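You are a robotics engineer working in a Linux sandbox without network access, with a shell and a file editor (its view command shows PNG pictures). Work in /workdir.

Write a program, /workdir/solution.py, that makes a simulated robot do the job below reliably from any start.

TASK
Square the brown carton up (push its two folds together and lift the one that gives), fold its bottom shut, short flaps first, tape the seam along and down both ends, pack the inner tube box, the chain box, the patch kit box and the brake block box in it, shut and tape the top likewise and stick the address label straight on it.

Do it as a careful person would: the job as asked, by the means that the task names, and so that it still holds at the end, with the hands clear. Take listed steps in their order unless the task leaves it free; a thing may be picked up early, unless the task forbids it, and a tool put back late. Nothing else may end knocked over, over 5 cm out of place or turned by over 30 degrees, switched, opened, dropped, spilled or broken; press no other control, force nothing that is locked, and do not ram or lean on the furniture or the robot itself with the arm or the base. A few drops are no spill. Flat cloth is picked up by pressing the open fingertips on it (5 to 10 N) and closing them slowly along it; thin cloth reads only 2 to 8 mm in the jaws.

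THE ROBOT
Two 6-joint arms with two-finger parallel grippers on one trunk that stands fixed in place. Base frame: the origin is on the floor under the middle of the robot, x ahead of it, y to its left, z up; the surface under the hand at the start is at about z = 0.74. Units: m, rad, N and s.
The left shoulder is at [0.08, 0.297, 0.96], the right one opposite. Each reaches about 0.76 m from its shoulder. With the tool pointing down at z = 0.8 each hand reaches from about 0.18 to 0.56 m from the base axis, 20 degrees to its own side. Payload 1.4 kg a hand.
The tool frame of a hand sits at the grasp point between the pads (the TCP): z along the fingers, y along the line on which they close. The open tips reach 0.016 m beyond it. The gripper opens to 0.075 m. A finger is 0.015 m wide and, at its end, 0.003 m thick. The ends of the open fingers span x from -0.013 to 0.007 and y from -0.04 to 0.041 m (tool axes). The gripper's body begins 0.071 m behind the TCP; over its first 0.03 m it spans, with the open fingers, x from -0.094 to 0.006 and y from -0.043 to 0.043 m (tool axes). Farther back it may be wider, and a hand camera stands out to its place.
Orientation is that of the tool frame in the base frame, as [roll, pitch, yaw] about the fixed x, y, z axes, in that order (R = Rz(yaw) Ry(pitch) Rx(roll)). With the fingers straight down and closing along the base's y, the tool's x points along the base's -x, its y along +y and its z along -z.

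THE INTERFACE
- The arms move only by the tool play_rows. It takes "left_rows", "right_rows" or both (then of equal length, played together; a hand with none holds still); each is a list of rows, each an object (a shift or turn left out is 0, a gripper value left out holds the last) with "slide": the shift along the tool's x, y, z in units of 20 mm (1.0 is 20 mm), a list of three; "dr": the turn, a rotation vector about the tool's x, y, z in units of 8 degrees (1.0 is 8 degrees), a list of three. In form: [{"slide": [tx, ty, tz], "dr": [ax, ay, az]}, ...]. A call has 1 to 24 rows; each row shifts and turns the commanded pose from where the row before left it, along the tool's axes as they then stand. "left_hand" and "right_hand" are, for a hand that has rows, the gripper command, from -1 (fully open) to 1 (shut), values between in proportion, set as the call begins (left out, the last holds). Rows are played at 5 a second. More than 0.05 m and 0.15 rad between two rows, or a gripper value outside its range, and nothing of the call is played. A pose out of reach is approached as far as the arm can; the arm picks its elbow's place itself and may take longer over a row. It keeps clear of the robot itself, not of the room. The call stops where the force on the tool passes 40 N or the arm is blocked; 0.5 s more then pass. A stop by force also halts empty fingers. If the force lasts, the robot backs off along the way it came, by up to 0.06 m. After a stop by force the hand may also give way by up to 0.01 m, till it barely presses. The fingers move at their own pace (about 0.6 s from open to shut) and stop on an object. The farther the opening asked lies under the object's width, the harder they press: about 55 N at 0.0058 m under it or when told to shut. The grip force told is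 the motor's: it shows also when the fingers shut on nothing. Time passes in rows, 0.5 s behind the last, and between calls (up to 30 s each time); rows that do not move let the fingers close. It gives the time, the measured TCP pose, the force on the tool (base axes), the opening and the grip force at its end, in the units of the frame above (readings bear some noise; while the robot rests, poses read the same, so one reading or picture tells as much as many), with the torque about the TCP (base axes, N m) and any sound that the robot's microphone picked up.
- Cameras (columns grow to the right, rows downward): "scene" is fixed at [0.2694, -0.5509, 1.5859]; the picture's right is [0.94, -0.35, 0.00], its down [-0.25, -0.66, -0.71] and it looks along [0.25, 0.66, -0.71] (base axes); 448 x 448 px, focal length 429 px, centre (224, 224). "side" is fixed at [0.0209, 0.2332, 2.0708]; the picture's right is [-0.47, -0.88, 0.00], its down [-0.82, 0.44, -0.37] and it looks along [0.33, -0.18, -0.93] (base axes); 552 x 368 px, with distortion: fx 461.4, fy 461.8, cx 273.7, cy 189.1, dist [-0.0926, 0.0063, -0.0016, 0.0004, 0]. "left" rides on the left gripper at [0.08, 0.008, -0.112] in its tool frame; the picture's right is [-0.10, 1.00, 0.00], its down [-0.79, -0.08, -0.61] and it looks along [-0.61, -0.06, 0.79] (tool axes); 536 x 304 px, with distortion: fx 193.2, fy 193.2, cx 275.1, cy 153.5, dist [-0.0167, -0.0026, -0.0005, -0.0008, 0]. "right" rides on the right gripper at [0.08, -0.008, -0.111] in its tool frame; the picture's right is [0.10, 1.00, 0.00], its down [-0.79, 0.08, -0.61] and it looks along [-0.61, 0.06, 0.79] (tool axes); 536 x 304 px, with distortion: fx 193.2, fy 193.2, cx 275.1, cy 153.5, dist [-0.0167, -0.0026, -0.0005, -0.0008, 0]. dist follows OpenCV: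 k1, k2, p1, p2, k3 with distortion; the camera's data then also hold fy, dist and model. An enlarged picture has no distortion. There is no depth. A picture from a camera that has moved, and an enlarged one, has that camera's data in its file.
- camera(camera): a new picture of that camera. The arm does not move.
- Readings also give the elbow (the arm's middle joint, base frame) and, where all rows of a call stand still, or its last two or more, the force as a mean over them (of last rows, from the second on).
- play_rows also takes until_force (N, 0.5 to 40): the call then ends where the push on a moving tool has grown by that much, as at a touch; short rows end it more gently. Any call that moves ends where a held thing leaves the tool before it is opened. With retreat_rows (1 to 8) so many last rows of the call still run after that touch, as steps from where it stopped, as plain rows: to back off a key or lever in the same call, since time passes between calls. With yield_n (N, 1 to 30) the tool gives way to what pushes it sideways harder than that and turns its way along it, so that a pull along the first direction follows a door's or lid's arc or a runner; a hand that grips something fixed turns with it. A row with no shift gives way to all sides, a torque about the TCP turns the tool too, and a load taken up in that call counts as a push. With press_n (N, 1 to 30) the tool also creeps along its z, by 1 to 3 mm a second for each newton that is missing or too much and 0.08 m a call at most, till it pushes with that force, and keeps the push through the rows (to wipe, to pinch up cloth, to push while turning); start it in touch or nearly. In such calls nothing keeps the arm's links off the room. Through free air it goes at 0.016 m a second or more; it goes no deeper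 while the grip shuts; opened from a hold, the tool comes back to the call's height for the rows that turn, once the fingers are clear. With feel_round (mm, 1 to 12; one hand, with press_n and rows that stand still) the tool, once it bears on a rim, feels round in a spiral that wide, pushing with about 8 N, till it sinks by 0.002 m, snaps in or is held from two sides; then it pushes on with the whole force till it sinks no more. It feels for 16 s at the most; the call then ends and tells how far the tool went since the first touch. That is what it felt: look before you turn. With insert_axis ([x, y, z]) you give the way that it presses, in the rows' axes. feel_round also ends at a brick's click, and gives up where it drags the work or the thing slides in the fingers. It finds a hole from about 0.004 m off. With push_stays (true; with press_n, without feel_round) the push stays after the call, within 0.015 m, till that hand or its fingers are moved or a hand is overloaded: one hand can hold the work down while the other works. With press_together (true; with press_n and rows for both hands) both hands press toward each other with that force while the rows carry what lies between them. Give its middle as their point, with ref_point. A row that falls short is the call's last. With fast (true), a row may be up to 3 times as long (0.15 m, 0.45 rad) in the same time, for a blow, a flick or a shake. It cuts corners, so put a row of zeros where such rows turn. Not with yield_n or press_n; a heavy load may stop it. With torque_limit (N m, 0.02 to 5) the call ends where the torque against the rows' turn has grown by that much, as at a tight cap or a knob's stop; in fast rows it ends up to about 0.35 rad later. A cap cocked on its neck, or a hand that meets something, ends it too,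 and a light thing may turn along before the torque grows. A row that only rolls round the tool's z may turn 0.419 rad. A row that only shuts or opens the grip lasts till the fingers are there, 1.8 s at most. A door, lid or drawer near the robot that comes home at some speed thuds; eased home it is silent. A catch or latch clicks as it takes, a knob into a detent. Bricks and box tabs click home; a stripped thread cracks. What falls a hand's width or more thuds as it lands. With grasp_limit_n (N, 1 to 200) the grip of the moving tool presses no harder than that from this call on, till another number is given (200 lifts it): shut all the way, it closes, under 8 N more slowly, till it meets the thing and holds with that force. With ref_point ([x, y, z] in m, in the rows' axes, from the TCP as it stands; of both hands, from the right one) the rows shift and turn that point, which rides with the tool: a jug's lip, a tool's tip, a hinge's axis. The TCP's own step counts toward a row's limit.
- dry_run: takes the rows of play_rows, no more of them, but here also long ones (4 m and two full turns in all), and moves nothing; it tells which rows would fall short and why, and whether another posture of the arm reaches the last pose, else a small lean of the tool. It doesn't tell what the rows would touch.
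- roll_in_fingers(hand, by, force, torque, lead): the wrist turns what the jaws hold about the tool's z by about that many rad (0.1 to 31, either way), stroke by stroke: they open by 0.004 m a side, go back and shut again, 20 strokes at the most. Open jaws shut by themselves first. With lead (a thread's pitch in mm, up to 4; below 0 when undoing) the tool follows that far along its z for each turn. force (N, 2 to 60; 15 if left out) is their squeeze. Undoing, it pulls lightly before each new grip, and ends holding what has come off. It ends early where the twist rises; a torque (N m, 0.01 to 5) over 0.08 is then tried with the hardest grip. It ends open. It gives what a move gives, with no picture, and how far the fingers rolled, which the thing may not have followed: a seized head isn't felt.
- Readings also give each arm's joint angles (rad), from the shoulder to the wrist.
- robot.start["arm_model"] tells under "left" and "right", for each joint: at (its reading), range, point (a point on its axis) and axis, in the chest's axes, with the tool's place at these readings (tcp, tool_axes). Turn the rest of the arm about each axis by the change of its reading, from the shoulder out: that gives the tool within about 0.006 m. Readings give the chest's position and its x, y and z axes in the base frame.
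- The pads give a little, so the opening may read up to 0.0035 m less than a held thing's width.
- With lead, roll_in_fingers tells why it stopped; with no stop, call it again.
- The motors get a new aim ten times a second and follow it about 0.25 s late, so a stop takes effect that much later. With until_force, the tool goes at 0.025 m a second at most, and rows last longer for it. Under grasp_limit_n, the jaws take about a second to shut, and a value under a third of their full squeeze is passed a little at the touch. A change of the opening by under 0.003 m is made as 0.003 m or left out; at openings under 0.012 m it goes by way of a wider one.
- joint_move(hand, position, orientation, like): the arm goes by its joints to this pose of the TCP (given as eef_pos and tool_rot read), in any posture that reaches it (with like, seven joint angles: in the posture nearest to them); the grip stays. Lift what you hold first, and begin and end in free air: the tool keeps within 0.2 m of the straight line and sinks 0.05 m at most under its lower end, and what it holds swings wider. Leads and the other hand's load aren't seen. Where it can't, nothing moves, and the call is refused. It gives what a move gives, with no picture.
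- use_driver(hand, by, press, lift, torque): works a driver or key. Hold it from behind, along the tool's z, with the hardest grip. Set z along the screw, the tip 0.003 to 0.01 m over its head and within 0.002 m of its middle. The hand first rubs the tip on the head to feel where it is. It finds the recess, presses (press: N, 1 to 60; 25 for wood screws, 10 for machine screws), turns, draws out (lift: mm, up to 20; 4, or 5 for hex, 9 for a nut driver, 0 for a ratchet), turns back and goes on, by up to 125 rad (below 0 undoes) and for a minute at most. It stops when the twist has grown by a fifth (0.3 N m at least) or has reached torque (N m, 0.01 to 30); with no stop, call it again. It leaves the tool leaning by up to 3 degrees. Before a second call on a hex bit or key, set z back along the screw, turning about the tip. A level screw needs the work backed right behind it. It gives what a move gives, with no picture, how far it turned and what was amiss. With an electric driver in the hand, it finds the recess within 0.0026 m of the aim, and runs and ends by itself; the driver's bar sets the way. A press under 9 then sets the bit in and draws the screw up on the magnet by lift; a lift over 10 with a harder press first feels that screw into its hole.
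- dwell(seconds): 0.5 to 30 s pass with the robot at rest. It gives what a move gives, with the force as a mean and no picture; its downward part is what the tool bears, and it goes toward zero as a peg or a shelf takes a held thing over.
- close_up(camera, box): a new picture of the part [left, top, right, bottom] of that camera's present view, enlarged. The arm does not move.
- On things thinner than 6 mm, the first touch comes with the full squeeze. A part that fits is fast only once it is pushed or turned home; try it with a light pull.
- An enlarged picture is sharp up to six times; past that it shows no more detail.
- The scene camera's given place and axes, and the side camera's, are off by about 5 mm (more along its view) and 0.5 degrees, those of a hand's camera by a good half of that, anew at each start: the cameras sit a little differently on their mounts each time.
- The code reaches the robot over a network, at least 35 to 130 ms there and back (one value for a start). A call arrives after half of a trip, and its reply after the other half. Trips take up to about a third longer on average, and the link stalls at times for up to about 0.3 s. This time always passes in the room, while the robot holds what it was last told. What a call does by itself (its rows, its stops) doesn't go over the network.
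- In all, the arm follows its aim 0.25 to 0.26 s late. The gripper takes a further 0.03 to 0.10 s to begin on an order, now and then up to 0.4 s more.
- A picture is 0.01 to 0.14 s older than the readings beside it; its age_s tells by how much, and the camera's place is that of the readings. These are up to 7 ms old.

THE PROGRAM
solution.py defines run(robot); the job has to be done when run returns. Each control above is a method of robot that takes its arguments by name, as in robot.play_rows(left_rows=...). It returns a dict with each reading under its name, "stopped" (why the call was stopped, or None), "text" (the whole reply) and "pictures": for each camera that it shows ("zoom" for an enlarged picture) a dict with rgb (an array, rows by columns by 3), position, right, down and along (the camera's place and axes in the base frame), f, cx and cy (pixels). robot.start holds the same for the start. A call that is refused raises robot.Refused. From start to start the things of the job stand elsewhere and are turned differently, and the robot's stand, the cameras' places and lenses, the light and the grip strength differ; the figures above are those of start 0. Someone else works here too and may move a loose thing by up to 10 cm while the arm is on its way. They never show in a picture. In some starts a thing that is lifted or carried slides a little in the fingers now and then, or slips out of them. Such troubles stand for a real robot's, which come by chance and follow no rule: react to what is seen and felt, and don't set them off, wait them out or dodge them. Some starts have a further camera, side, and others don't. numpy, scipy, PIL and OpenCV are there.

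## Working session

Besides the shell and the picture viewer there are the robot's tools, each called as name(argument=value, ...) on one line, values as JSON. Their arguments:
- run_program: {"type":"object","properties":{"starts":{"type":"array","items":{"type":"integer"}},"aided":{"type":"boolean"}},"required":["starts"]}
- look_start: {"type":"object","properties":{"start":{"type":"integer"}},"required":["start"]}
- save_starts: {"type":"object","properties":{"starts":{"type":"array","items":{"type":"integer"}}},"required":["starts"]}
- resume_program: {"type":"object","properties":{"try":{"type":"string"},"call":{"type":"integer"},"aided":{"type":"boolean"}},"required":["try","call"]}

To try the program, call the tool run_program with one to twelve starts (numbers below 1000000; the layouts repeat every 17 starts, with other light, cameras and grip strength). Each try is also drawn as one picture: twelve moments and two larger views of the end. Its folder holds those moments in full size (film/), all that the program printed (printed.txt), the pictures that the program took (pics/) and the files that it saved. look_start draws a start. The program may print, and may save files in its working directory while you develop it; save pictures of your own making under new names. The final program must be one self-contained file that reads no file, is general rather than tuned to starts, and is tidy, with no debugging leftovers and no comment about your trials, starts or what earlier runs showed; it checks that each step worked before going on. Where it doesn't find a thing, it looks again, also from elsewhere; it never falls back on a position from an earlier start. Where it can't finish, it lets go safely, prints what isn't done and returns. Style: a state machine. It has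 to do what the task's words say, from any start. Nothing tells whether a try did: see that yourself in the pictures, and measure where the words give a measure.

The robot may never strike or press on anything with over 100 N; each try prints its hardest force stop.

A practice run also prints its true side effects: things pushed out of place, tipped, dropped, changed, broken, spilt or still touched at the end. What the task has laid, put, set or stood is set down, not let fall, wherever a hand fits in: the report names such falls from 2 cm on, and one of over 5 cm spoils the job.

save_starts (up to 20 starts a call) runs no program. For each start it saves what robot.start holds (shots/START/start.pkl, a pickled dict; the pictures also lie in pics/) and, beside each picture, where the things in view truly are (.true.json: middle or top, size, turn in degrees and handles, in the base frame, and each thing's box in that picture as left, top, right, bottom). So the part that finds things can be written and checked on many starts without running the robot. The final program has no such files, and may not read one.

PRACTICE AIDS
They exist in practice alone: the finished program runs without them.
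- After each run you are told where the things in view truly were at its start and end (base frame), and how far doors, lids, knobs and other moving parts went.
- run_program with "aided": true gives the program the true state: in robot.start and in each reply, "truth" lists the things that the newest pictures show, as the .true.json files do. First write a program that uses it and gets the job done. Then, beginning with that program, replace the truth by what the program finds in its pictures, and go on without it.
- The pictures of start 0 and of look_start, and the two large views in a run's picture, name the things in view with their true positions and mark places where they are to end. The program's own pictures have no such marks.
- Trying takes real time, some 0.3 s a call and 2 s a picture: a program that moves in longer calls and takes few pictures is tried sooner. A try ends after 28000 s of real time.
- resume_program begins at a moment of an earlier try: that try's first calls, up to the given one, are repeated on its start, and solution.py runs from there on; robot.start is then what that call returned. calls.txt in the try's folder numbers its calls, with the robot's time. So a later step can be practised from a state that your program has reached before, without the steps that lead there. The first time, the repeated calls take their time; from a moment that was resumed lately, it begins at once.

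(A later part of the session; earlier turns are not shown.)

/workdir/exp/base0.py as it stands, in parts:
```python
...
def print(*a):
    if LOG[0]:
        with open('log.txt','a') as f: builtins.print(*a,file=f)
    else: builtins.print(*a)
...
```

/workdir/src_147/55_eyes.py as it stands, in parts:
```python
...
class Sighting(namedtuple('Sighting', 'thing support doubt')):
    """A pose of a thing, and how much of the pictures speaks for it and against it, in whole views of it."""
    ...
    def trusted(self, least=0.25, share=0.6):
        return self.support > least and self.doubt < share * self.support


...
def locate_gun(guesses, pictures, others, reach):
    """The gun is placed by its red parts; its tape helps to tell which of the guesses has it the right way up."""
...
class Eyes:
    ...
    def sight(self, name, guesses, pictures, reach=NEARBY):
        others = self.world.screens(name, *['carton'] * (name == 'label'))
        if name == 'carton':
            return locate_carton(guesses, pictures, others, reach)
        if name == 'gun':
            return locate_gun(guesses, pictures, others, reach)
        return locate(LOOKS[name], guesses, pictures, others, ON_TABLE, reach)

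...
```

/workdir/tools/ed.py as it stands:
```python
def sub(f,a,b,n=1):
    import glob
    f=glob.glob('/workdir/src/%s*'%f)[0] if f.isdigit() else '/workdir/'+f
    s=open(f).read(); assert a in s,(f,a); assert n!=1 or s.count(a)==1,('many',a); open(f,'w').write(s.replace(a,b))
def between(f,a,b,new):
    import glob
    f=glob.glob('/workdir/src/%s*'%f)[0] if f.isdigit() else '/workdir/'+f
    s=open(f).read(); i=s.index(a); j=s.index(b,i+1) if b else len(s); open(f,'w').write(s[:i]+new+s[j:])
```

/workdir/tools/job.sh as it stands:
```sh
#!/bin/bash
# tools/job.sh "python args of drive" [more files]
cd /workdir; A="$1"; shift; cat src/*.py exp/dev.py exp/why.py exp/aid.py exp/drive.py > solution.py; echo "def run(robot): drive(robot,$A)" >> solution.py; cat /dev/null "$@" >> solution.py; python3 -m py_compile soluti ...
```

View /workdir/view/a.png

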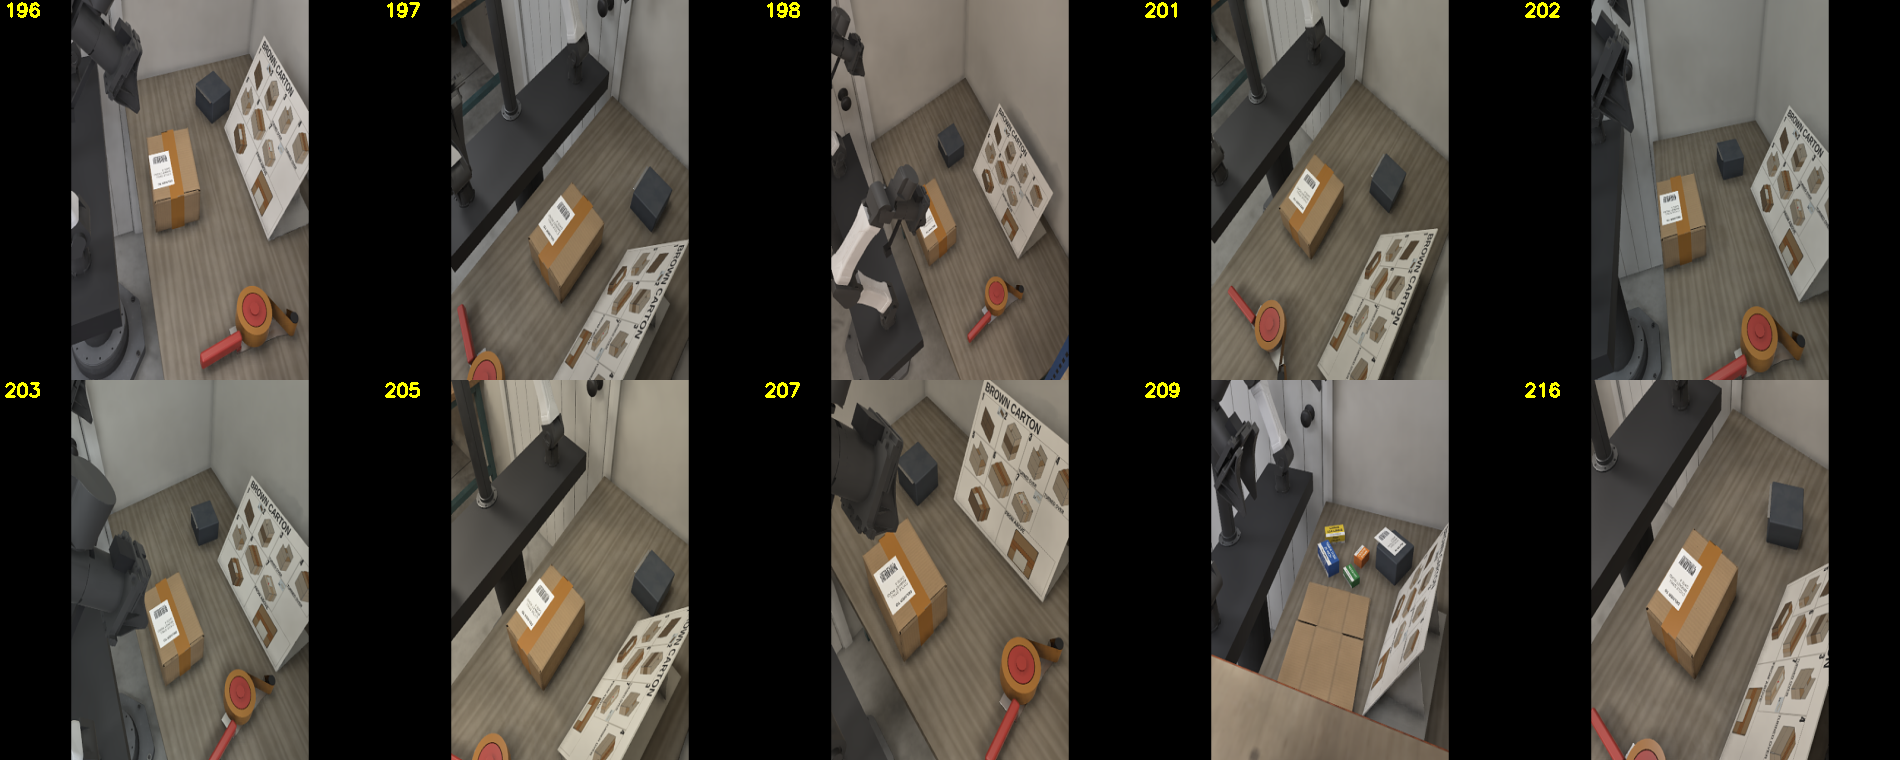

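View /workdir/view/b.png

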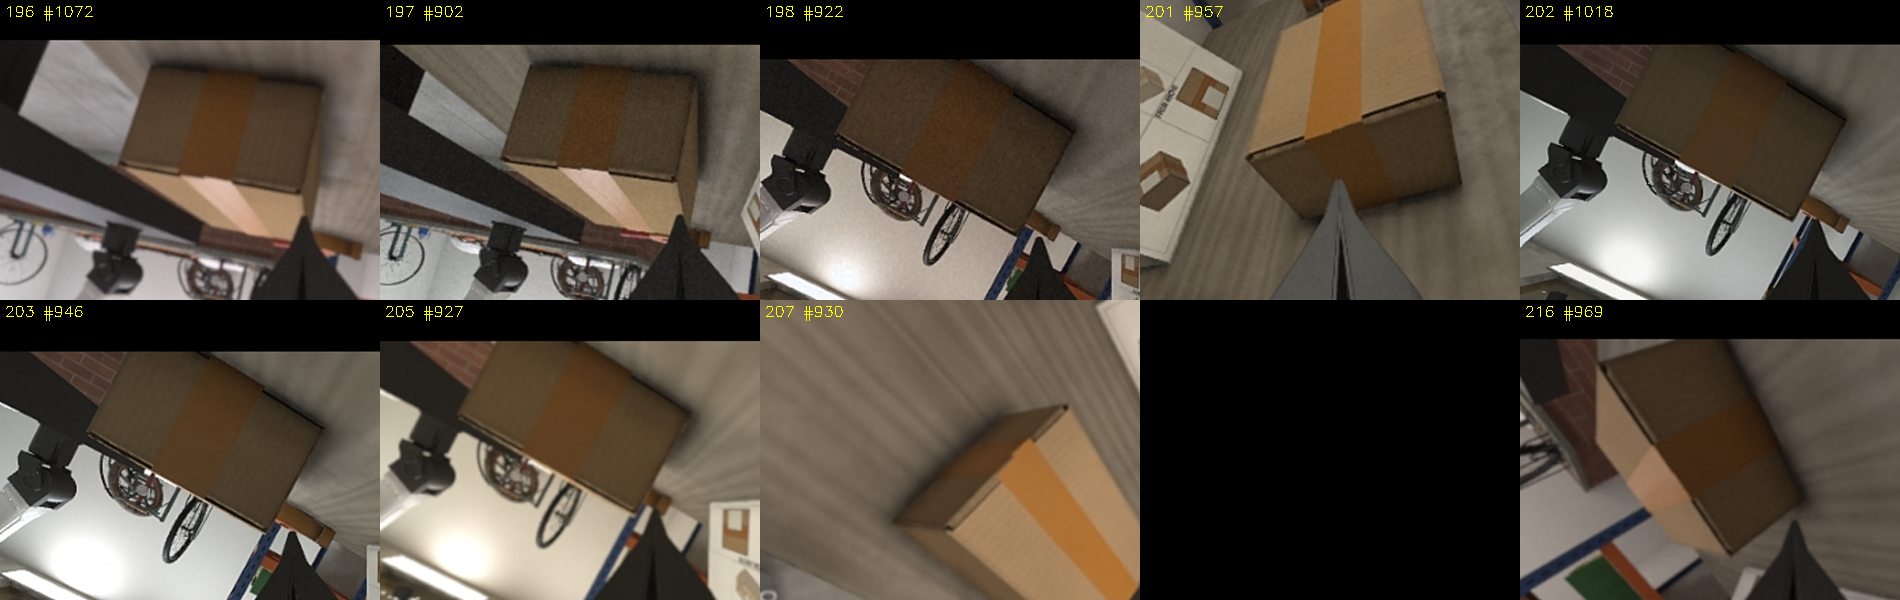

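View /workdir/runs/147_start209/film.png

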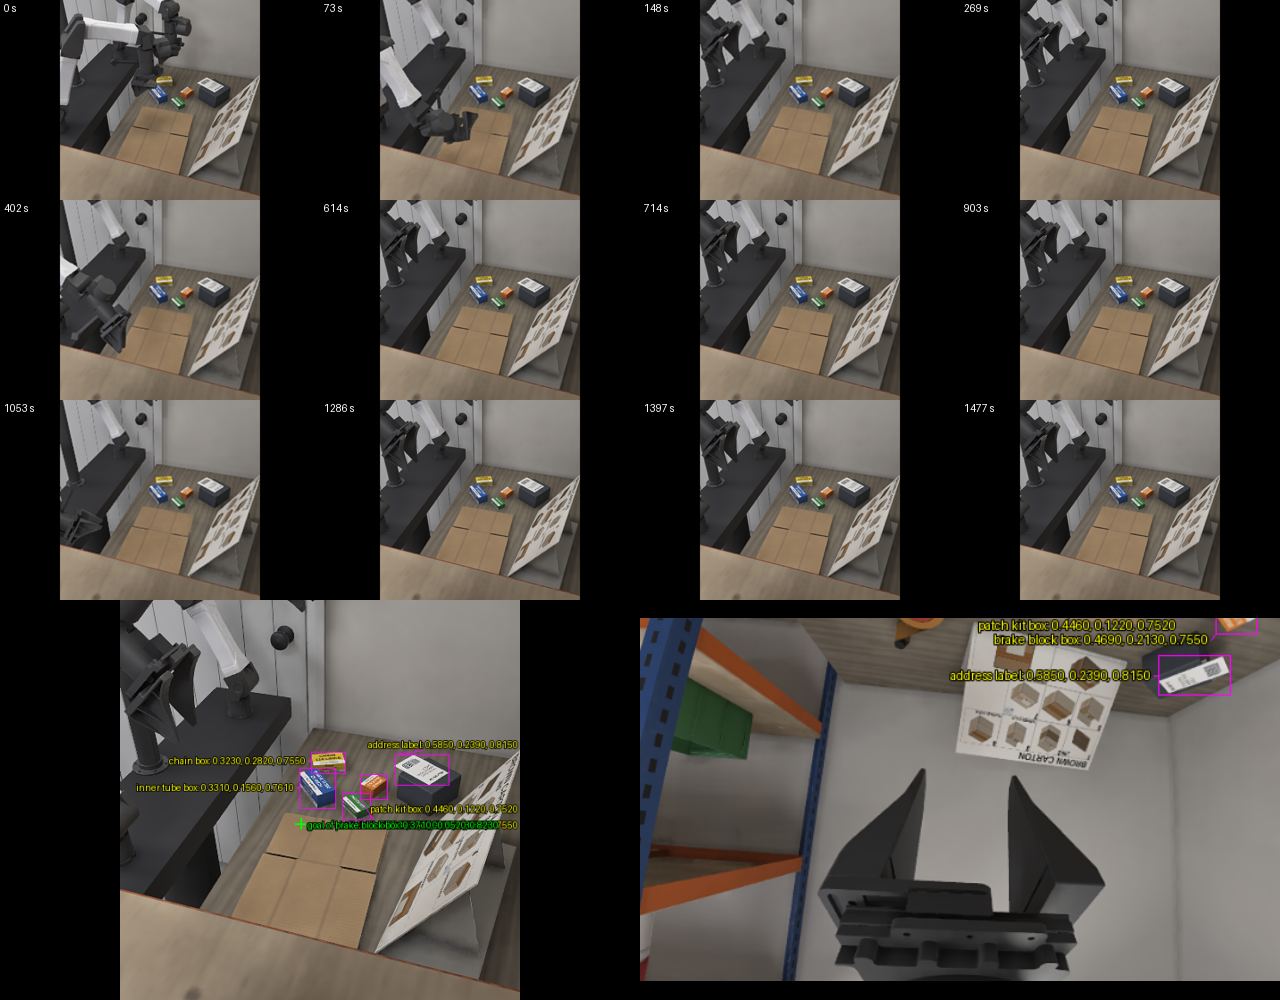

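```bash
cd /workdir; ls -l --time-style=full-iso runs/147_*/printed.txt | awk '{print substr($7,1,8),$9}'; grep -n "class Sighting" -A16 src/50_vision.py; grep -n "^def locate(" -A24 src/50_vision.py; grep -n "class Picture" -A24 src/50_vision.py; grep -n "def agreement" -A14 src/50_vision.py; sed -n 376,411p src/55_eyes.py; grep -n "def take_gun" -A42 src/60_steps.py; grep -n "def survey" -A36 src/55_eyes.py
```

```text
21:23:20 runs/147_start196/printed.txt
21:16:02 runs/147_start197/printed.txt
21:17:08 runs/147_start198/printed.txt
21:18:25 runs/147_start201/printed.txt
21:20:29 runs/147_start202/printed.txt
21:16:08 runs/147_start203/printed.txt
21:15:31 runs/147_start205/printed.txt
21:16:00 runs/147_start207/printed.txt
21:03:39 runs/147_start209/printed.txt
21:17:56 runs/147_start216/printed.txt
75:class Picture:
76-    """A picture, where it was taken from, and what of it the arms hide."""
77-
78-    STRIDE = 4
79-
80-    def __init__(self, camera, data, hands):
81-        self.camera, arm = camera, camera.arm
82-        self.focal, self.middle = vec(data['f'], data.get('fy', data['f'])), vec(data['cx'], data['cy']) - 0.5
83-        lens = np.r_[np.c_[np.diag(self.focal), self.middle], [UP]]
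84-        self.colours = colours_of(cv2.undistort(data['rgb'], lens, np.array(data.get('dist', np.zeros(5)))))
85-        self.size = vec(*self.colours.shape[1::-1])
86-        self.given = pose_in(data)
87-        self.reading = arm and arm.joints(*moved(ORIGIN, camera.mount, self.given)[:2])
88-        self.place()
89-        self.lattice = np.stack(grid(*(np.arange(0, size, self.STRIDE) for size in self.size)), -1)
90-        self.arms = self.arm_depths(hands)
91-        self.shares = self.image = self.outline = self.cover = None
92-
93-    def place(self):
94-        """Work out the camera's true pose from the present calibration."""
95-        camera, pose = self.camera, self.given
96-        if camera.arm:
97-            pose = moved(camera.mount, ORIGIN, Block(*camera.arm.aim_of(camera.arm.true_joints(self.reading))[:3]))
98-        self.pose = moved(Block(camera.error[:3], rotation(camera.error[3:]), ZERO), ORIGIN, pose)
99-
164:    def agreement(self, blocks, point):
165-        """The areas within the blocks' outline that speak for and against them, as if they lay at this point."""
166-        votes = self.votes()[self.depths(self.lattice, blocks) < self.cover]
167-        depth = max(self.project(point)[1], 0.6 * norm(point - self.pose.centre))
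168-        return vec(votes[votes > 0].sum(), -votes[votes < 0].sum()) * (self.STRIDE * depth / self.focal[0]) ** 2
169-
170-    def edges_in_view(self, points, ways, blocks):
171-        """Which of the blocks' edge points show, their pixels and depths, and the directions along and across them."""
172-        pixels, depth = self.project(points)
173-        index = np.flatnonzero(self.shows(pixels, depth) & (depth < self.depths(pixels, blocks) + 0.002))
174-        along = unit(self.project(points[index] + 1e-3 * ways[index])[0] - pixels[index] + 1e-9)
175-        return index, pixels[index], depth[index], along, along[:, ::-1] * vec(1, -1)
176-
177-    def sharpness(self, flap, blocks):
178-        """By how much the lightness steps more at the free edges of a flap than it would by chance."""
    def find_held(self, arm, name, hold, thing):
        """A hold as the pictures show it; of the gun, the hand's own camera tells best, unless it has slipped far."""
        holds, others = [hold], self.world.screens()
        if name == 'gun':
            holds = [slid(hold, vec(0, 0, 0, 0, angle, 0)) for angle in (0, -26, -13, 13, 26)]
            found = locate_held(arm, name, holds, thing, [self.shoot(arm)], others)
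            if slip_between(hold, found) < SLIP:
                return found
            holds = [shifted(hold, along * AHEAD) for along in (0, 0.02, -0.02, -0.04, -0.06) for hold in holds]
        return locate_held(arm, name, holds, thing,
                           self.glance(pose_held(arm, hold, thing).centre, 2 * thing.half[0]), others)

    def tape_gains(self, picture):
        """By how much the spots that are to be taped are warmer in colour than the card beside them."""
        lid = self.world.carton.lid()
        points = lid.centre + (TAPE_SPOTS[:, None] + np.outer((-0.05, -0.008, 0.008, 0.05), LEFT)) @ lid.axes.T
        facing = dot(unit(picture.pose.centre - points), (TAPE_FACES @ lid.axes.T)[:, None])
        picture.attend(LOOKS['carton'], self.world.screens('carton'))
        pixels, depth = picture.project(points)
        warmth = picture.sample(picture.colours[..., 0], pixels) - picture.camera.tint[0]
        warmth = np.where(picture.shows(pixels, depth) & (facing > 0.25), np.maximum(warmth, -0.15), np.nan)
        return np.nan_to_num(warmth[:, 1:3].min(1) - np.fmax(warmth[:, 0], warmth[:, 3]))

    def tape_shows(self):
        """At which spots tape is to be seen; the hands look where need be, clear of flaps that may have risen."""
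        hands, carton = self.hands, self.world.carton
        blocks = self.world.everything() + sprung_back(carton).blocks()
        shows = self.tape_gains(self.close_up(carton.centre, 0.2)) > TAPE_GAIN
        for arm in hands.arms:
            out = arm.side * carton.along()
            for aim in self.viewpoints(arm, carton.lid().centre + LENGTH / 2 * out, blocks, 3, -out - 0.8 * UP):
                if not shows.all():
                    shows |= self.tape_gains(self.shoot_from(arm, aim, blocks)) > TAPE_GAIN
            hands.travel(arm, arm.raised(), blocks)
        return shows

233:    def take_gun(self, holds, costs):
234-        """Grip the gun by the best of some holds, given what each costs in the work that follows."""
235-        def plan(gun):
236-            aim = placed(best_of(zip(holds, costs + gun_costs(self.world, self.right, gun, holds)),
237-                                 'take the gun'), gun)
238-            return {self.right: [shifted(aim, 0.07 * UP), aim]}
239-
240-        way, = self.approach('gun', plan, GUN_JAWS)
241-        self.hands.move({self.right: way}, step=0.015)
242-        self.hands.settle(self.right)
243-        if not 0.017 < self.hands.grip(self.right, 0) < 0.038:
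244-            raise Trouble('the jaws missed the handle of the gun')
245-        self.gun_home = self.gun_home or self.world.things['gun']
246-        self.note_gripped(self.right, 'gun', ZERO)
247-
248-    def move_gun(self, goal):
249-        """Lift the gun a little and lay it down nearby; tell how far from its goal it comes to lie."""
250-        self.take_gun(GUN_HOLDS, np.arange(len(GUN_HOLDS)) / 4 + gun_costs(self.world, self.right, goal, GUN_HOLDS))
251-        self.hands.move({self.right: shifted(self.right.aim, 0.03 * UP)}, step=0.012)
252-        return apart(self.put_down(self.right, goal, 0.03), goal)
253-
254-    def gun_is_ready(self):
255-        return self.gun_ready and apart(self.world.things['gun'], self.gun_ready) < 0.03
256-
257-    def lay_gun_ready(self):
258-        if self.move_gun(gun_aside(self.world, self.right, self.world.things['gun'])) > 0.04:
259-            raise Trouble('the gun does not lie where it was laid')
260-        self.gun_ready = self.world.things['gun']
261-        return self.tape if self.seam else self.step_due()
262-
263-    def retrieve_gun(self):
264-        """Find the gun and get it ready to be gripped anew; if the left hand holds the seam, it goes on doing so."""
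265-        if self.seam:
266-            self.hands.move({self.left: self.seam}, step=0.008)
267-        self.let_go([self.right])
268-        self.hands.travel(self.right, self.right.raised(), self.world.everything())
269-        if self.seam and not self.eyes.find('carton').is_shut():
270-            raise Trouble('the long flaps have got away')
271-        gun = self.eyes.seek_gun()
272-        if gun_costs(self.world, self.right, gun, holds_on(gun)).min() >= TIGHT:
273-            return self.fetch_gun
274-        if roll_of(gun):
275-            return self.right_gun
285:    def survey(self):
286-        """Look at the flat carton from many sides, to learn both where things are and how the arms are off."""
287-        pictures = list(self.first.values())
288-        for arm in self.hands.arms:
289-            self.hands.travel(arm, arm.raised(),
290-                              [block for block in UNSEEN if clearance(*arm.spheres(arm.read), [block]) > 0])
291-        self.take_in(pictures + self.look_round((2 * flat_carton_in(pictures).centre + WORKSPACE) / 3, UNSEEN, 8))
292-
293-    def take_in(self, pictures):
294-        """Calibrate, and find everything; twice over, since things hide each other."""
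295-        things = self.world.things
296-        self.learn_tints(pictures)
297-        things['carton'] = self.calibrate(flat_carton_in(pictures), pictures)
298-        middle = self.find_table(pictures)
299-        sign = Block(vec(self.world.table_edge + 0.52, things['carton'].centre[1], TABLE + 0.131),
300-                     turn(LEFT, 35), SIGN_HALF)
301-        things['sign'] = self.sight('sign', [sign], pictures, vec(0.07, 0.2, 20)).thing
302-        for name, half in HALVES.items():
303-            things[name] = self.sight(name, [Block(middle + half[2] * UP, LEVEL, half)], pictures, ANYWHERE).thing
304-        for name in ('carton', *HALVES):
305-            self.seek(name, [things[name]], pictures)
306-        feeder = things['feeder'].centre
307-        label = self.seek('label', [Block(vec(*feeder[:2], LABEL_HEIGHT), LEVEL, LABEL_HALF)], pictures,
308-                          vec(0.05, 0.05, 180))
309-        if (feeder - label.centre) @ label.axes[:, 0] < 0:
310-            things['label'] = label._replace(axes=turn(UP, 180) @ label.axes)
311-        self.surveyed = True
312-
313-    def find_table(self, pictures):
314-        """Find the table's front edge and the walls at its ends, in a map of where wood shows; give its middle."""
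315-        xs, ys = np.arange(-0.1, 1.2, 0.005), np.arange(-1.1, 0.9, 0.005)
316-        points = np.stack(np.broadcast_arrays(xs[:, None], ys, TABLE), -1)
317-        for picture in pictures:
318-            picture.attend(LOOKS['table'], self.world.carton.blocks() + TRUNK)
319-        seen = np.array([picture.evidence_at(points) for picture in pictures])
320-        wood = seen.sum(0) / (np.abs(seen).sum(0) + 1)
321-        sums = cv2.matchTemplate(np.float32(wood), np.ones(np.rint(TABLE_SIZE / 0.005).astype(int), np.float32),
```

```bash
cd /workdir && grep -n "class Sighting" -A14 src/55_eyes.py | cut -d- -f2-; grep -n "^def judge\|^def locate(\|^def locate_held\|^def sighting" -A22 src/55_eyes.py | cut -d- -f2-; grep -n "def put_down" -A22 src/60_steps.py| cut -d- -f2-; grep -n "def approach" -A22 src/60_steps.py | cut -d- -f2-; ls tools | tr '\n' ' '; echo "def run(robot): pass" > solution.py
```

```text
56:class Sighting(namedtuple('Sighting', 'thing support doubt')):
    """A pose of a thing, and how much of the pictures speaks for it and against it, in whole views of it."""

    def worth(self):
        return self.support - 2 * self.doubt

    def trusted(self, least=0.25, share=0.6):
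        return self.support > least and self.doubt < share * self.support


def nudged(thing, x):
    """A thing shifted and turned by six numbers; for the carton, nine more bend its corner and its flaps."""
    centre, axes = thing.centre + x[:3], rotation(x[3:6] * DEG) @ thing.axes
    if isinstance(thing, Block):
        return thing._replace(centre=centre, axes=axes)
110:def locate(look, guesses, pictures, others, spread, reach):
    """The best sighting of a thing in some pictures: near one of the guesses, or else within reach of them."""
    def refined(guess):
        reaches = (0.022, 0.012, 0.007, 0.004) if look.creased else (0.012, 0.008, 0.005, 0.003)
        x = fit(lambda x: look.parts(nudged(guess, x)), spread, pictures, reaches, look.creased)
        return appraise(look, nudged(guess, x), pictures, guesses[0].centre)

    for picture in pictures:
        picture.attend(look, others)
    near = max(map(refined, guesses), key=Sighting.worth)
    if near.support > 0.5 and near.doubt < 0.02 * near.support:
        return near
    far = max((refined(scan(look, guess, pictures, reach)) for guess in guesses), key=Sighting.worth)
    return far if far.worth() > near.worth() + 2 * far.doubt * near.trusted() else near


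def flat_carton_in(pictures):
    flat = Carton(WORKSPACE, axes_from(AHEAD, LEFT), 2).resting()
    return locate(LOOKS['carton'], [flat], pictures, TRUNK, ON_TABLE, vec(0.25, 0.35, 60)).thing


def play_of(carton):
    """How far the carton's pose, corner and flaps are likely to be from what is expected."""
-
191:def locate_held(arm, name, holds, thing, pictures, others):
    """The hold that fits some pictures best, near the first of the given ones or else near one of the others."""
    def parts(hold):
        return LOOKS[name].parts(pose_held(arm, hold, thing))

    def refined(hold):
        found = slid(hold, fit(lambda x: parts(slid(hold, x)), spread, pictures, (0.012, 0.008, 0.005, 0.003), False))
        return Sighting(found, *sum(picture.agreement(parts(found), centre) for picture in pictures))

    spread, centre = GUN_IN_HAND if name == 'gun' else BOX_IN_HAND, pose_held(arm, holds[0], thing).centre
    for picture in pictures:
        picture.attend(LOOKS[name], others)
    near, *slipped = map(refined, holds)
    return max([near._replace(support=1.05 * near.support)] + slipped, key=Sighting.worth).thing


class Eyes:
    """Takes the pictures, and keeps the world up to date with them."""

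    def __init__(self, hands, world):
        self.hands, self.world = hands, world
        data = hands.robot.start['pictures']
        self.cameras = {None: Camera('scene', data['scene']),
185:    def put_down(self, arm, goal, height=0.07):
        """Lay the held thing on the table, coming down from this height."""
        hands, world, (name, hold, _) = self.hands, self.world, self.held[arm]
        hands.travel(arm, shifted(placed(hold, goal), height * UP), world.everything())
        aim = placed(self.check_hold(arm), goal)
        way = [shifted(aim, above * UP) for above in (height, FEEL_FROM)]
        self.release(arm, best_of([(way, way_cost(arm, way, world.all_but()))], f'put the {name} down'), goal, 0.024)
        hands.move({arm: shifted(aim, 0.08 * UP)})
        return self.eyes.find(name)

    def way_back(self, arm):
        """The aims that take a hand out of the open carton, or ease it back from something that it is close to."""
        here, carton = arm.measured(TIP), self.world.things.get('carton')
        if carton and self.unpacked and carton.holds(here.point):
            return [aim for aim in way_in(arm, here, carton.floor())[::-1] if aim.point[2] >= here.point[2]]
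        if carton and clearance(*arm.spheres(arm.true_joints(arm.read)), self.world.everything()) < 0.015:
            away = 0.015 * unit(here.point - carton.centre) + 0.01 * UP
            return [here, shifted(here, away - 0.035 * here.axes[:, 2] * (arm not in self.held))]
        return [arm.aim]

    def let_go(self, arms, keep=None):
        """Draw hands off whatever they touch, lay down what they hold, and raise them."""
        hands, world = self.hands, self.world
130:    def approach(self, name, plan, opening, parts=alone):
        """Bring hands to the first of their planned aims; give them all, fitted to a last look at the thing.

        If that look shows the thing, or its parts that are to be gripped, somewhere else, the aims are planned anew.
        """
        thing = self.world.things[name]
        for _ in range(4):
            paths = plan(thing)
            for arm, path in paths.items():
                self.hands.travel(arm, path[0], self.world.everything(), opening)
            self.hands.settle(*paths)
            before, thing = thing, self.eyes.find(name)
            if max(map(apart, parts(before), parts(thing))) < 0.012:
                return [[carried(aim, before, thing) for aim in path] for path in paths.values()]
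        raise Trouble(f'the {name} does not stay where it was seen')

    def stand_back(self, *arms):
        """Take hands up and out of the way; one that the other bars goes after it."""
        for arm in arms[:-1]:
            with suppress(Trouble):
                self.hands.travel(arm, arm.raised(), self.world.everything())
        for arm in arms[::-1]:
            self.hands.travel(arm, arm.raised(), self.world.everything())
drift.py ed.py ends.py f.sh far.py faults.sh job.sh last.sh mk.sh mock.py mockall.sh mont.py pics.py pp.py reloc.sh res.sh sum.py sync.py wrap.py 
```

resume_program(try="147_start209", call=1)

```text
start 209: the program ran to its end; ended at 3 s after 0 calls; force stops 0; side effects: none; picture: runs/148_start209/film.png
truly, at the start (base frame, m): brown carton middle [0.415, -0.05, 0.742], turned -88.0 degrees; inner tube box middle [0.331, 0.156, 0.761], turned -46.0 degrees; brown carton inside top [0.371, -0.052, 0.823], turned -88.0 degrees; chain box middle [0.323, 0.282, 0.755], turned 25.0 degrees; patch kit box middle [0.446, 0.122, 0.752], turned -42.0 degrees; brake block box middle [0.469, 0.213, 0.755], turned -114.0 degrees; address label middle [0.585, 0.239, 0.815], turned -120.0 degrees; brown carton left bottom flap middle [0.327, -0.024, 0.748], turned to 0.0 degrees (shut 90.0, open 0.0); brown carton front bottom flap middle [0.324, -0.054, 0.742], turned to 0.0 degrees (shut 90.0, open 0.0); brown carton left wall middle [0.414, -0.02, 0.748], turned to 2.0 degrees (shut 90.0, open 0.0); brown carton back bottom flap middle [0.33, -0.214, 0.751], turned to 0.0 degrees (shut 90.0, open 0.0); brown carton back wall middle [0.422, -0.21, 0.751], turned to 178.0 degrees (shut 90.0, open 0.0); brown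 carton left top flap middle [0.501, -0.017, 0.748], turned to 0.0 degrees (shut 90.0, open 0.0); brown carton front top flap middle [0.507, -0.047, 0.742], turned to 0.0 degrees (shut 90.0, open 0.0); brown carton back top flap middle [0.513, -0.207, 0.751], turned to 0.0 degrees (shut 90.0, open 0.0); label feeder middle [0.607, 0.226, 0.777], turned -120.0 degrees
truly, at the end (base frame, m): brown carton middle [0.415, -0.05, 0.742], turned -88.0 degrees; inner tube box middle [0.331, 0.156, 0.761], turned -46.0 degrees; brown carton inside top [0.371, -0.052, 0.823], turned -88.0 degrees; chain box middle [0.323, 0.282, 0.755], turned 25.0 degrees; patch kit box middle [0.446, 0.122, 0.752], turned -42.0 degrees; brake block box middle [0.469, 0.213, 0.755], turned -114.0 degrees; address label middle [0.585, 0.239, 0.815], turned -120.0 degrees; brown carton left bottom flap middle [0.327, -0.024, 0.748], turned to 0.0 degrees (shut 90.0, open 0.0); brown carton front bottom flap middle [0.324, -0.054, 0.742], turned to 0.0 degrees (shut 90.0, open 0.0); brown carton left wall middle [0.414, -0.02, 0.748], turned to 2.0 degrees (shut 90.0, open 0.0); brown carton back bottom flap middle [0.33, -0.214, 0.751], turned to 0.0 degrees (shut 90.0, open 0.0); brown carton back wall middle [0.422, -0.21, 0.751], turned to 178.0 degrees (shut 90.0, open 0.0); brown carton left top flap middle [0.501, -0.017, 0.748], turned to 0.0 degrees (shut 90.0, open 0.0); brown carton front top flap middle [0.507, -0.047, 0.742], turned to 0.0 degrees (shut 90.0, open 0.0); brown carton back top flap middle [0.513, -0.207, 0.751], turned to 0.0 degrees (shut 90.0, open 0.0); carton leaflet middle [0.714, -0.1, 0.873], turned -98.0 degrees
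truly, parts that move: brown carton left bottom flap turns from 90 (shut) to 0 (open) degrees: 0 at the start, 0 to 0 on the way, 0 at the end; brown carton front bottom flap turns from 90 (shut) to 0 (open) degrees: 0 at the start, 0 to 0 on the way, 0 at the end; brown carton left wall turns from 90 (shut) to 0 (open) degrees: 2 at the start, 2 to 2 on the way, 2 at the end; brown carton back bottom flap turns from 90 (shut) to 0 (open) degrees: 0 at the start, 0 to 0 on the way, 0 at the end; brown carton back wall turns from 90 (shut) to 0 (open) degrees: 178 at the start, 178 to 178 on the way, 178 at the end; brown carton left top flap turns from 90 (shut) to 0 (open) degrees: 0 at the start, 0 to 0 on the way, 0 at the end; brown carton front top flap turns from 90 (shut) to 0 (open) degrees: 0 at the start, 0 to 0 on the way, 0 at the end; brown carton back top flap turns from 90 (shut) to 0 (open) degrees: 0 at the start, 0 to 0 on the way, 0 at the end
```

```bash
cd /workdir && cp solution_147.py solution.py
```

```text
(no output)
```

```bash
cd /workdir/tools && python3 - <<'EOF'
from ed import *
sub('55','''            return locate_gun(guesses, pictures, others, reach)
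''','''            sighting = locate_gun(guesses, pictures, others, reach)
            by_hand = [picture for picture in pictures if picture.camera.arm]
            if by_hand and not sighting.trusted():      # furniture may hide it from the scene camera
                return max(sighting, locate_gun(guesses, by_hand, others, reach), key=Sighting.worth)
            return sighting
''')
EOF
cd ..; grep -n "def drive" -A22 exp/drive.py | cut -c1-170; grep "^===" runs/141_start188/log.txt | head -9 | cut -c1-50; tools/job.sh "'fold_short_flaps',troubles=0"
```

```text
12:def drive(robot,path=None,until=None,count=199,state=None,hybrid=False,troubles=6,trace=False):
13-    global HYBRID; HYBRID=hybrid
14-    J,st=make_job(robot,path); state=getattr(J,state or st); visits=Counter(); left=[troubles]; roll=Job.roll; feel=Hands.feel_ahead
15-    if trace: trace_moves(J,trace)
16-    def _roll(s,places,*a):
17-        r=roll(s,places,*a)
18-        if MOCK: return vec(places[-1][0]+.012*(places[-1][3]==2.5),0,places[-1][1])
19-        log('   roll #%d'%s.hands.robot.n,np.round(places[-1],3),(r*1e3).round()); return r
20-    def _feel(s,*a):
21-        if MOCK: return .016
22-        r=feel(s,*a); log('   felt %.1f'%(r*1e3)); return r
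23-    Job.roll=_roll; Hands.feel_ahead=_feel; init=Trouble.__init__
24-    def _print(text):
25-        log('PRINT',text); MOCK or builtins.print(text[:150]); e=sys.exc_info()[1]
26-        if not isinstance(e,Trouble): return
27-        log('TROUBLE',e,'#%d'%J.hands.robot.n,[f.name+':%d'%f.lineno for f in traceback.extract_tb(e.__traceback__)[1:]]); left[0]-=1
28-        if 'posture' in str(e): log(*[w[:200] for w in WHY[-2:]],sep='\n')
29-        elif not MOCK: log(*[astr(J.hands,a) for a in J.hands.arms],sep='\n')
30-    globals()['print']=_print
31-    while state and count and left[0]>=0:
32-        key=state,len(J.taped),len(J.unpacked); visits[key]+=1
33-        if visits[key]>TRIES: state=J.finish
34-        log('=== #%d %s t=%.0f cpu=%.0f'%(J.hands.robot.n,state.__name__,J.hands.reply['time_s'],time.process_time()),cstr(J.world.carton) if MOCK and J.world.things e
=== #0 survey t=0 cpu=0 
=== #67 lay_gun_ready t=128 cpu=41 
=== #93 open_up t=186 cpu=43 
=== #150 square_up t=263 cpu=52 
=== #175 stand_up t=302 cpu=55 
=== #193 fold_short_flaps t=340 cpu=64 
=== #218 fold_long_flaps t=384 cpu=69 
=== #255 hold_seam t=438 cpu=74 
=== #272 tape t=461 cpu=74 
```

```bash
cd /workdir && sed -n 35,45p exp/drive.py | cut -c1-200; tools/job.sh "None,count=4,troubles=0"; tail -1 solution.py; grep -c "count-=1\|count -= 1" exp/drive.py
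```

```text
        try: state=J.attempt(state)
        except Exception:
            log(traceback.format_exc()); raise
        save_job(J,state and state.__name__)
        if state and state.__name__==until: break
    log('=== end #%d'%J.hands.robot.n)
    return J

def trace_moves(J,name):
    move=Hands.move
    def _move(H,paths,step=.025,grip=None,rest=0,**o):
def run(robot): drive(robot,None,count=4,troubles=0)
1
```

run_program(starts=[209], aided=true)

```text
start 209: the program ran to its end; ended at 297 s after 181 calls; force stops 0; side effects: none; picture: runs/149_start209/film.png
truly, at the start (base frame, m): brown carton middle [0.415, -0.05, 0.742], turned -88.0 degrees; inner tube box middle [0.331, 0.156, 0.761], turned -46.0 degrees; brown carton inside top [0.371, -0.052, 0.823], turned -88.0 degrees; chain box middle [0.323, 0.282, 0.755], turned 25.0 degrees; patch kit box middle [0.446, 0.122, 0.752], turned -42.0 degrees; brake block box middle [0.469, 0.213, 0.755], turned -114.0 degrees; address label middle [0.585, 0.239, 0.815], turned -120.0 degrees; brown carton left bottom flap middle [0.327, -0.024, 0.748], turned to 0.0 degrees (shut 90.0, open 0.0); brown carton front bottom flap middle [0.324, -0.054, 0.742], turned to 0.0 degrees (shut 90.0, open 0.0); brown carton left wall middle [0.414, -0.02, 0.748], turned to 2.0 degrees (shut 90.0, open 0.0); brown carton back bottom flap middle [0.33, -0.214, 0.751], turned to 0.0 degrees (shut 90.0, open 0.0); brown carton back wall middle [0.422, -0.21, 0.751], turned to 178.0 degrees (shut 90.0, open 0.0); brown carton left top flap middle [0.501, -0.017, 0.748], turned to 0.0 degrees (shut 90.0, open 0.0); brown carton front top flap middle [0.507, -0.047, 0.742], turned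 to 0.0 degrees (shut 90.0, open 0.0); brown carton back top flap middle [0.513, -0.207, 0.751], turned to 0.0 degrees (shut 90.0, open 0.0); label feeder middle [0.607, 0.226, 0.777], turned -120.0 degrees
truly, at the end (base frame, m): brown carton middle [0.388, -0.144, 0.742], turned -89.0 degrees; inner tube box middle [0.331, 0.156, 0.761], turned -46.0 degrees; brown carton inside top [0.343, -0.145, 0.823], turned -89.0 degrees; chain box middle [0.323, 0.282, 0.755], turned 25.0 degrees; patch kit box middle [0.446, 0.122, 0.752], turned -42.0 degrees; brake block box middle [0.469, 0.213, 0.755], turned -114.0 degrees; address label middle [0.585, 0.239, 0.815], turned -120.0 degrees; brown carton right wall middle [0.39, -0.263, 0.823], turned to 84.4 degrees (shut 90.0, open 0.0); brown carton back wall middle [0.388, -0.159, 0.905], turned to 95.6 degrees (shut 90.0, open 0.0); brown carton right top flap middle [0.477, -0.262, 0.823], turned to -0.0 degrees (shut 90.0, open 0.0); brown carton back top flap middle [0.479, -0.158, 0.905], turned to 0.0 degrees (shut 90.0, open 0.0); brown carton right bottom flap middle [0.302, -0.265, 0.823], turned to 0.0 degrees (shut 90.0, open 0.0); brown carton back bottom flap middle [0.297, -0.161, 0.905], turned to 0.0 degrees (shut 90.0, open 0.0); brown carton left wall middle [0.386, -0.04, 0.824], turned to 84.4 degrees (shut 90.0, open 0.0); brown carton left top flap middle [0.473, -0.038, 0.824], turned to 0.0 degrees (shut 90.0, open 0.0); brown carton left bottom flap middle [0.299, -0.041, 0.824], turned to 0.0 degrees (shut 90.0, open 0.0)
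truly, parts that move: brown carton left bottom flap turns from 90 (shut) to 0 (open) degrees: 0 at the start, 0 to 0 on the way, 0 at the end; brown carton front bottom flap turns from 90 (shut) to 0 (open) degrees: 0 at the start, 0 to 0 on the way, 0 at the end; brown carton left wall turns from 90 (shut) to 0 (open) degrees: 2 at the start, 2 to 135 on the way, 84.4 at the end; brown carton back bottom flap turns from 90 (shut) to 0 (open) degrees: 0 at the start, 0 to 0 on the way, 0 at the end; brown carton back wall turns from 90 (shut) to 0 (open) degrees: 178 at the start, 45 to 178 on the way, 95.6 at the end; brown carton left top flap turns from 90 (shut) to 0 (open) degrees: 0 at the start, 0 to 0 on the way, 0 at the end; brown carton front top flap turns from 90 (shut) to 0 (open) degrees: 0 at the start, 0 to 0 on the way, 0 at the end; brown carton back top flap turns from 90 (shut) to 0 (open) degrees: 0 at the start, 0 to 0 on the way, 0 at the end
```

```bash
cd /workdir && cp solution_147.py solution.py; cut -c1-170 runs/149_start209/log.txt | head -60
```

```text
=== #0 survey t=0 cpu=0 
common [0. 0. 0.] edge 0.215 wall 0.485 [ 0.5  0.3  0.3 -2.7 -0.1  1.2] [ 0.9  0.5 -0.3 -2.7 -0.5 -1.5]
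=== #67 lay_gun_ready t=117 cpu=41 
#74 take_gun gun [ 0.481 -0.418  0.769] 2 | off 6 sr 3.12/0.03 0s +0 -0 +0 yaw+0.1 
#80 held gun slid [ 2.  1. -2.] [ 0.1 -0.2  0.2] +3 -1 +1 yaw+0.1 tilt+0.1 | +5 -1 -1 yaw+0.2 tilt+0.1 |
   felt 16.8
#99 put_down gun [ 0.386 -0.556  0.769] 20 | off 4 sr 3.06/0.01 0s +1 -3 +0 yaw+0.6 
=== #99 open_up t=180 cpu=43 
#111 slide_flat carton 0.419 -0.130 0.746 u92 z-0.00 th2  | off 0 slr 5.26/0.24 1s -2 +1 -0 yaw+0.4 th+0  
#115 slide_flat carton 0.388 -0.187 0.746 u92 z0.00 th2  | off 2 slr 5.07/0.86 1s -1 +0 -0 yaw+0.4 th-0  
#125 squeeze_folds carton 0.388 -0.187 0.746 u92 z-0.00 th2  | off 1 slr 6.19/0.21 1s -1 +0 +1 yaw+0.5 th+1  
   felt 20.5
#150 squeeze_folds carton 0.387 -0.171 0.765 u90 z0.00 th15  | off 17 slr 5.54/0.13 2s -1 +1 +6 yaw+1.2 th-7  <<<<13
#156 squeeze_folds carton 0.389 -0.162 0.785 u91 z0.00 th31  | off 8 slr 5.91/0.05 0s -2 -0 +0 yaw+0.2 th+0  
=== #156 square_up t=260 cpu=56 
#166 square_up carton 0.389 -0.162 0.785 u91 z0.00 th31  | off 1 slr 5.22/0.05 0s -2 +1 +0 yaw+0.3 th+0  
#181 square_up carton 0.388 -0.151 0.824 u91 z0.00 th84  | off 4 slr 7.10/0.08 0s -2 +0 -0 yaw+0.2 th-1  
=== end #181
```

```bash
cd /workdir && cat src/*.py > solution.py && rm -rf src_150 && cp -r src src_150 && cp solution.py solution_150.py && python3 -c "import solution; print(solution.run)"; awk 'length>120' solution.py | wc -l; grep -c "truth\|open(\|pickle" solution.py; diff solution_147.py solution.py
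```

```text
<function run at 0x7f5038ec4d60>
0
0
2194c2194,2198
<             return locate_gun(guesses, pictures, others, reach)
---
>             sighting = locate_gun(guesses, pictures, others, reach)
>             by_hand = [picture for picture in pictures if picture.camera.arm]
>             if by_hand and not sighting.trusted():      # furniture may hide it from the scene camera
>                 return max(sighting, locate_gun(guesses, by_hand, others, reach), key=Sighting.worth)
>             return sighting
```

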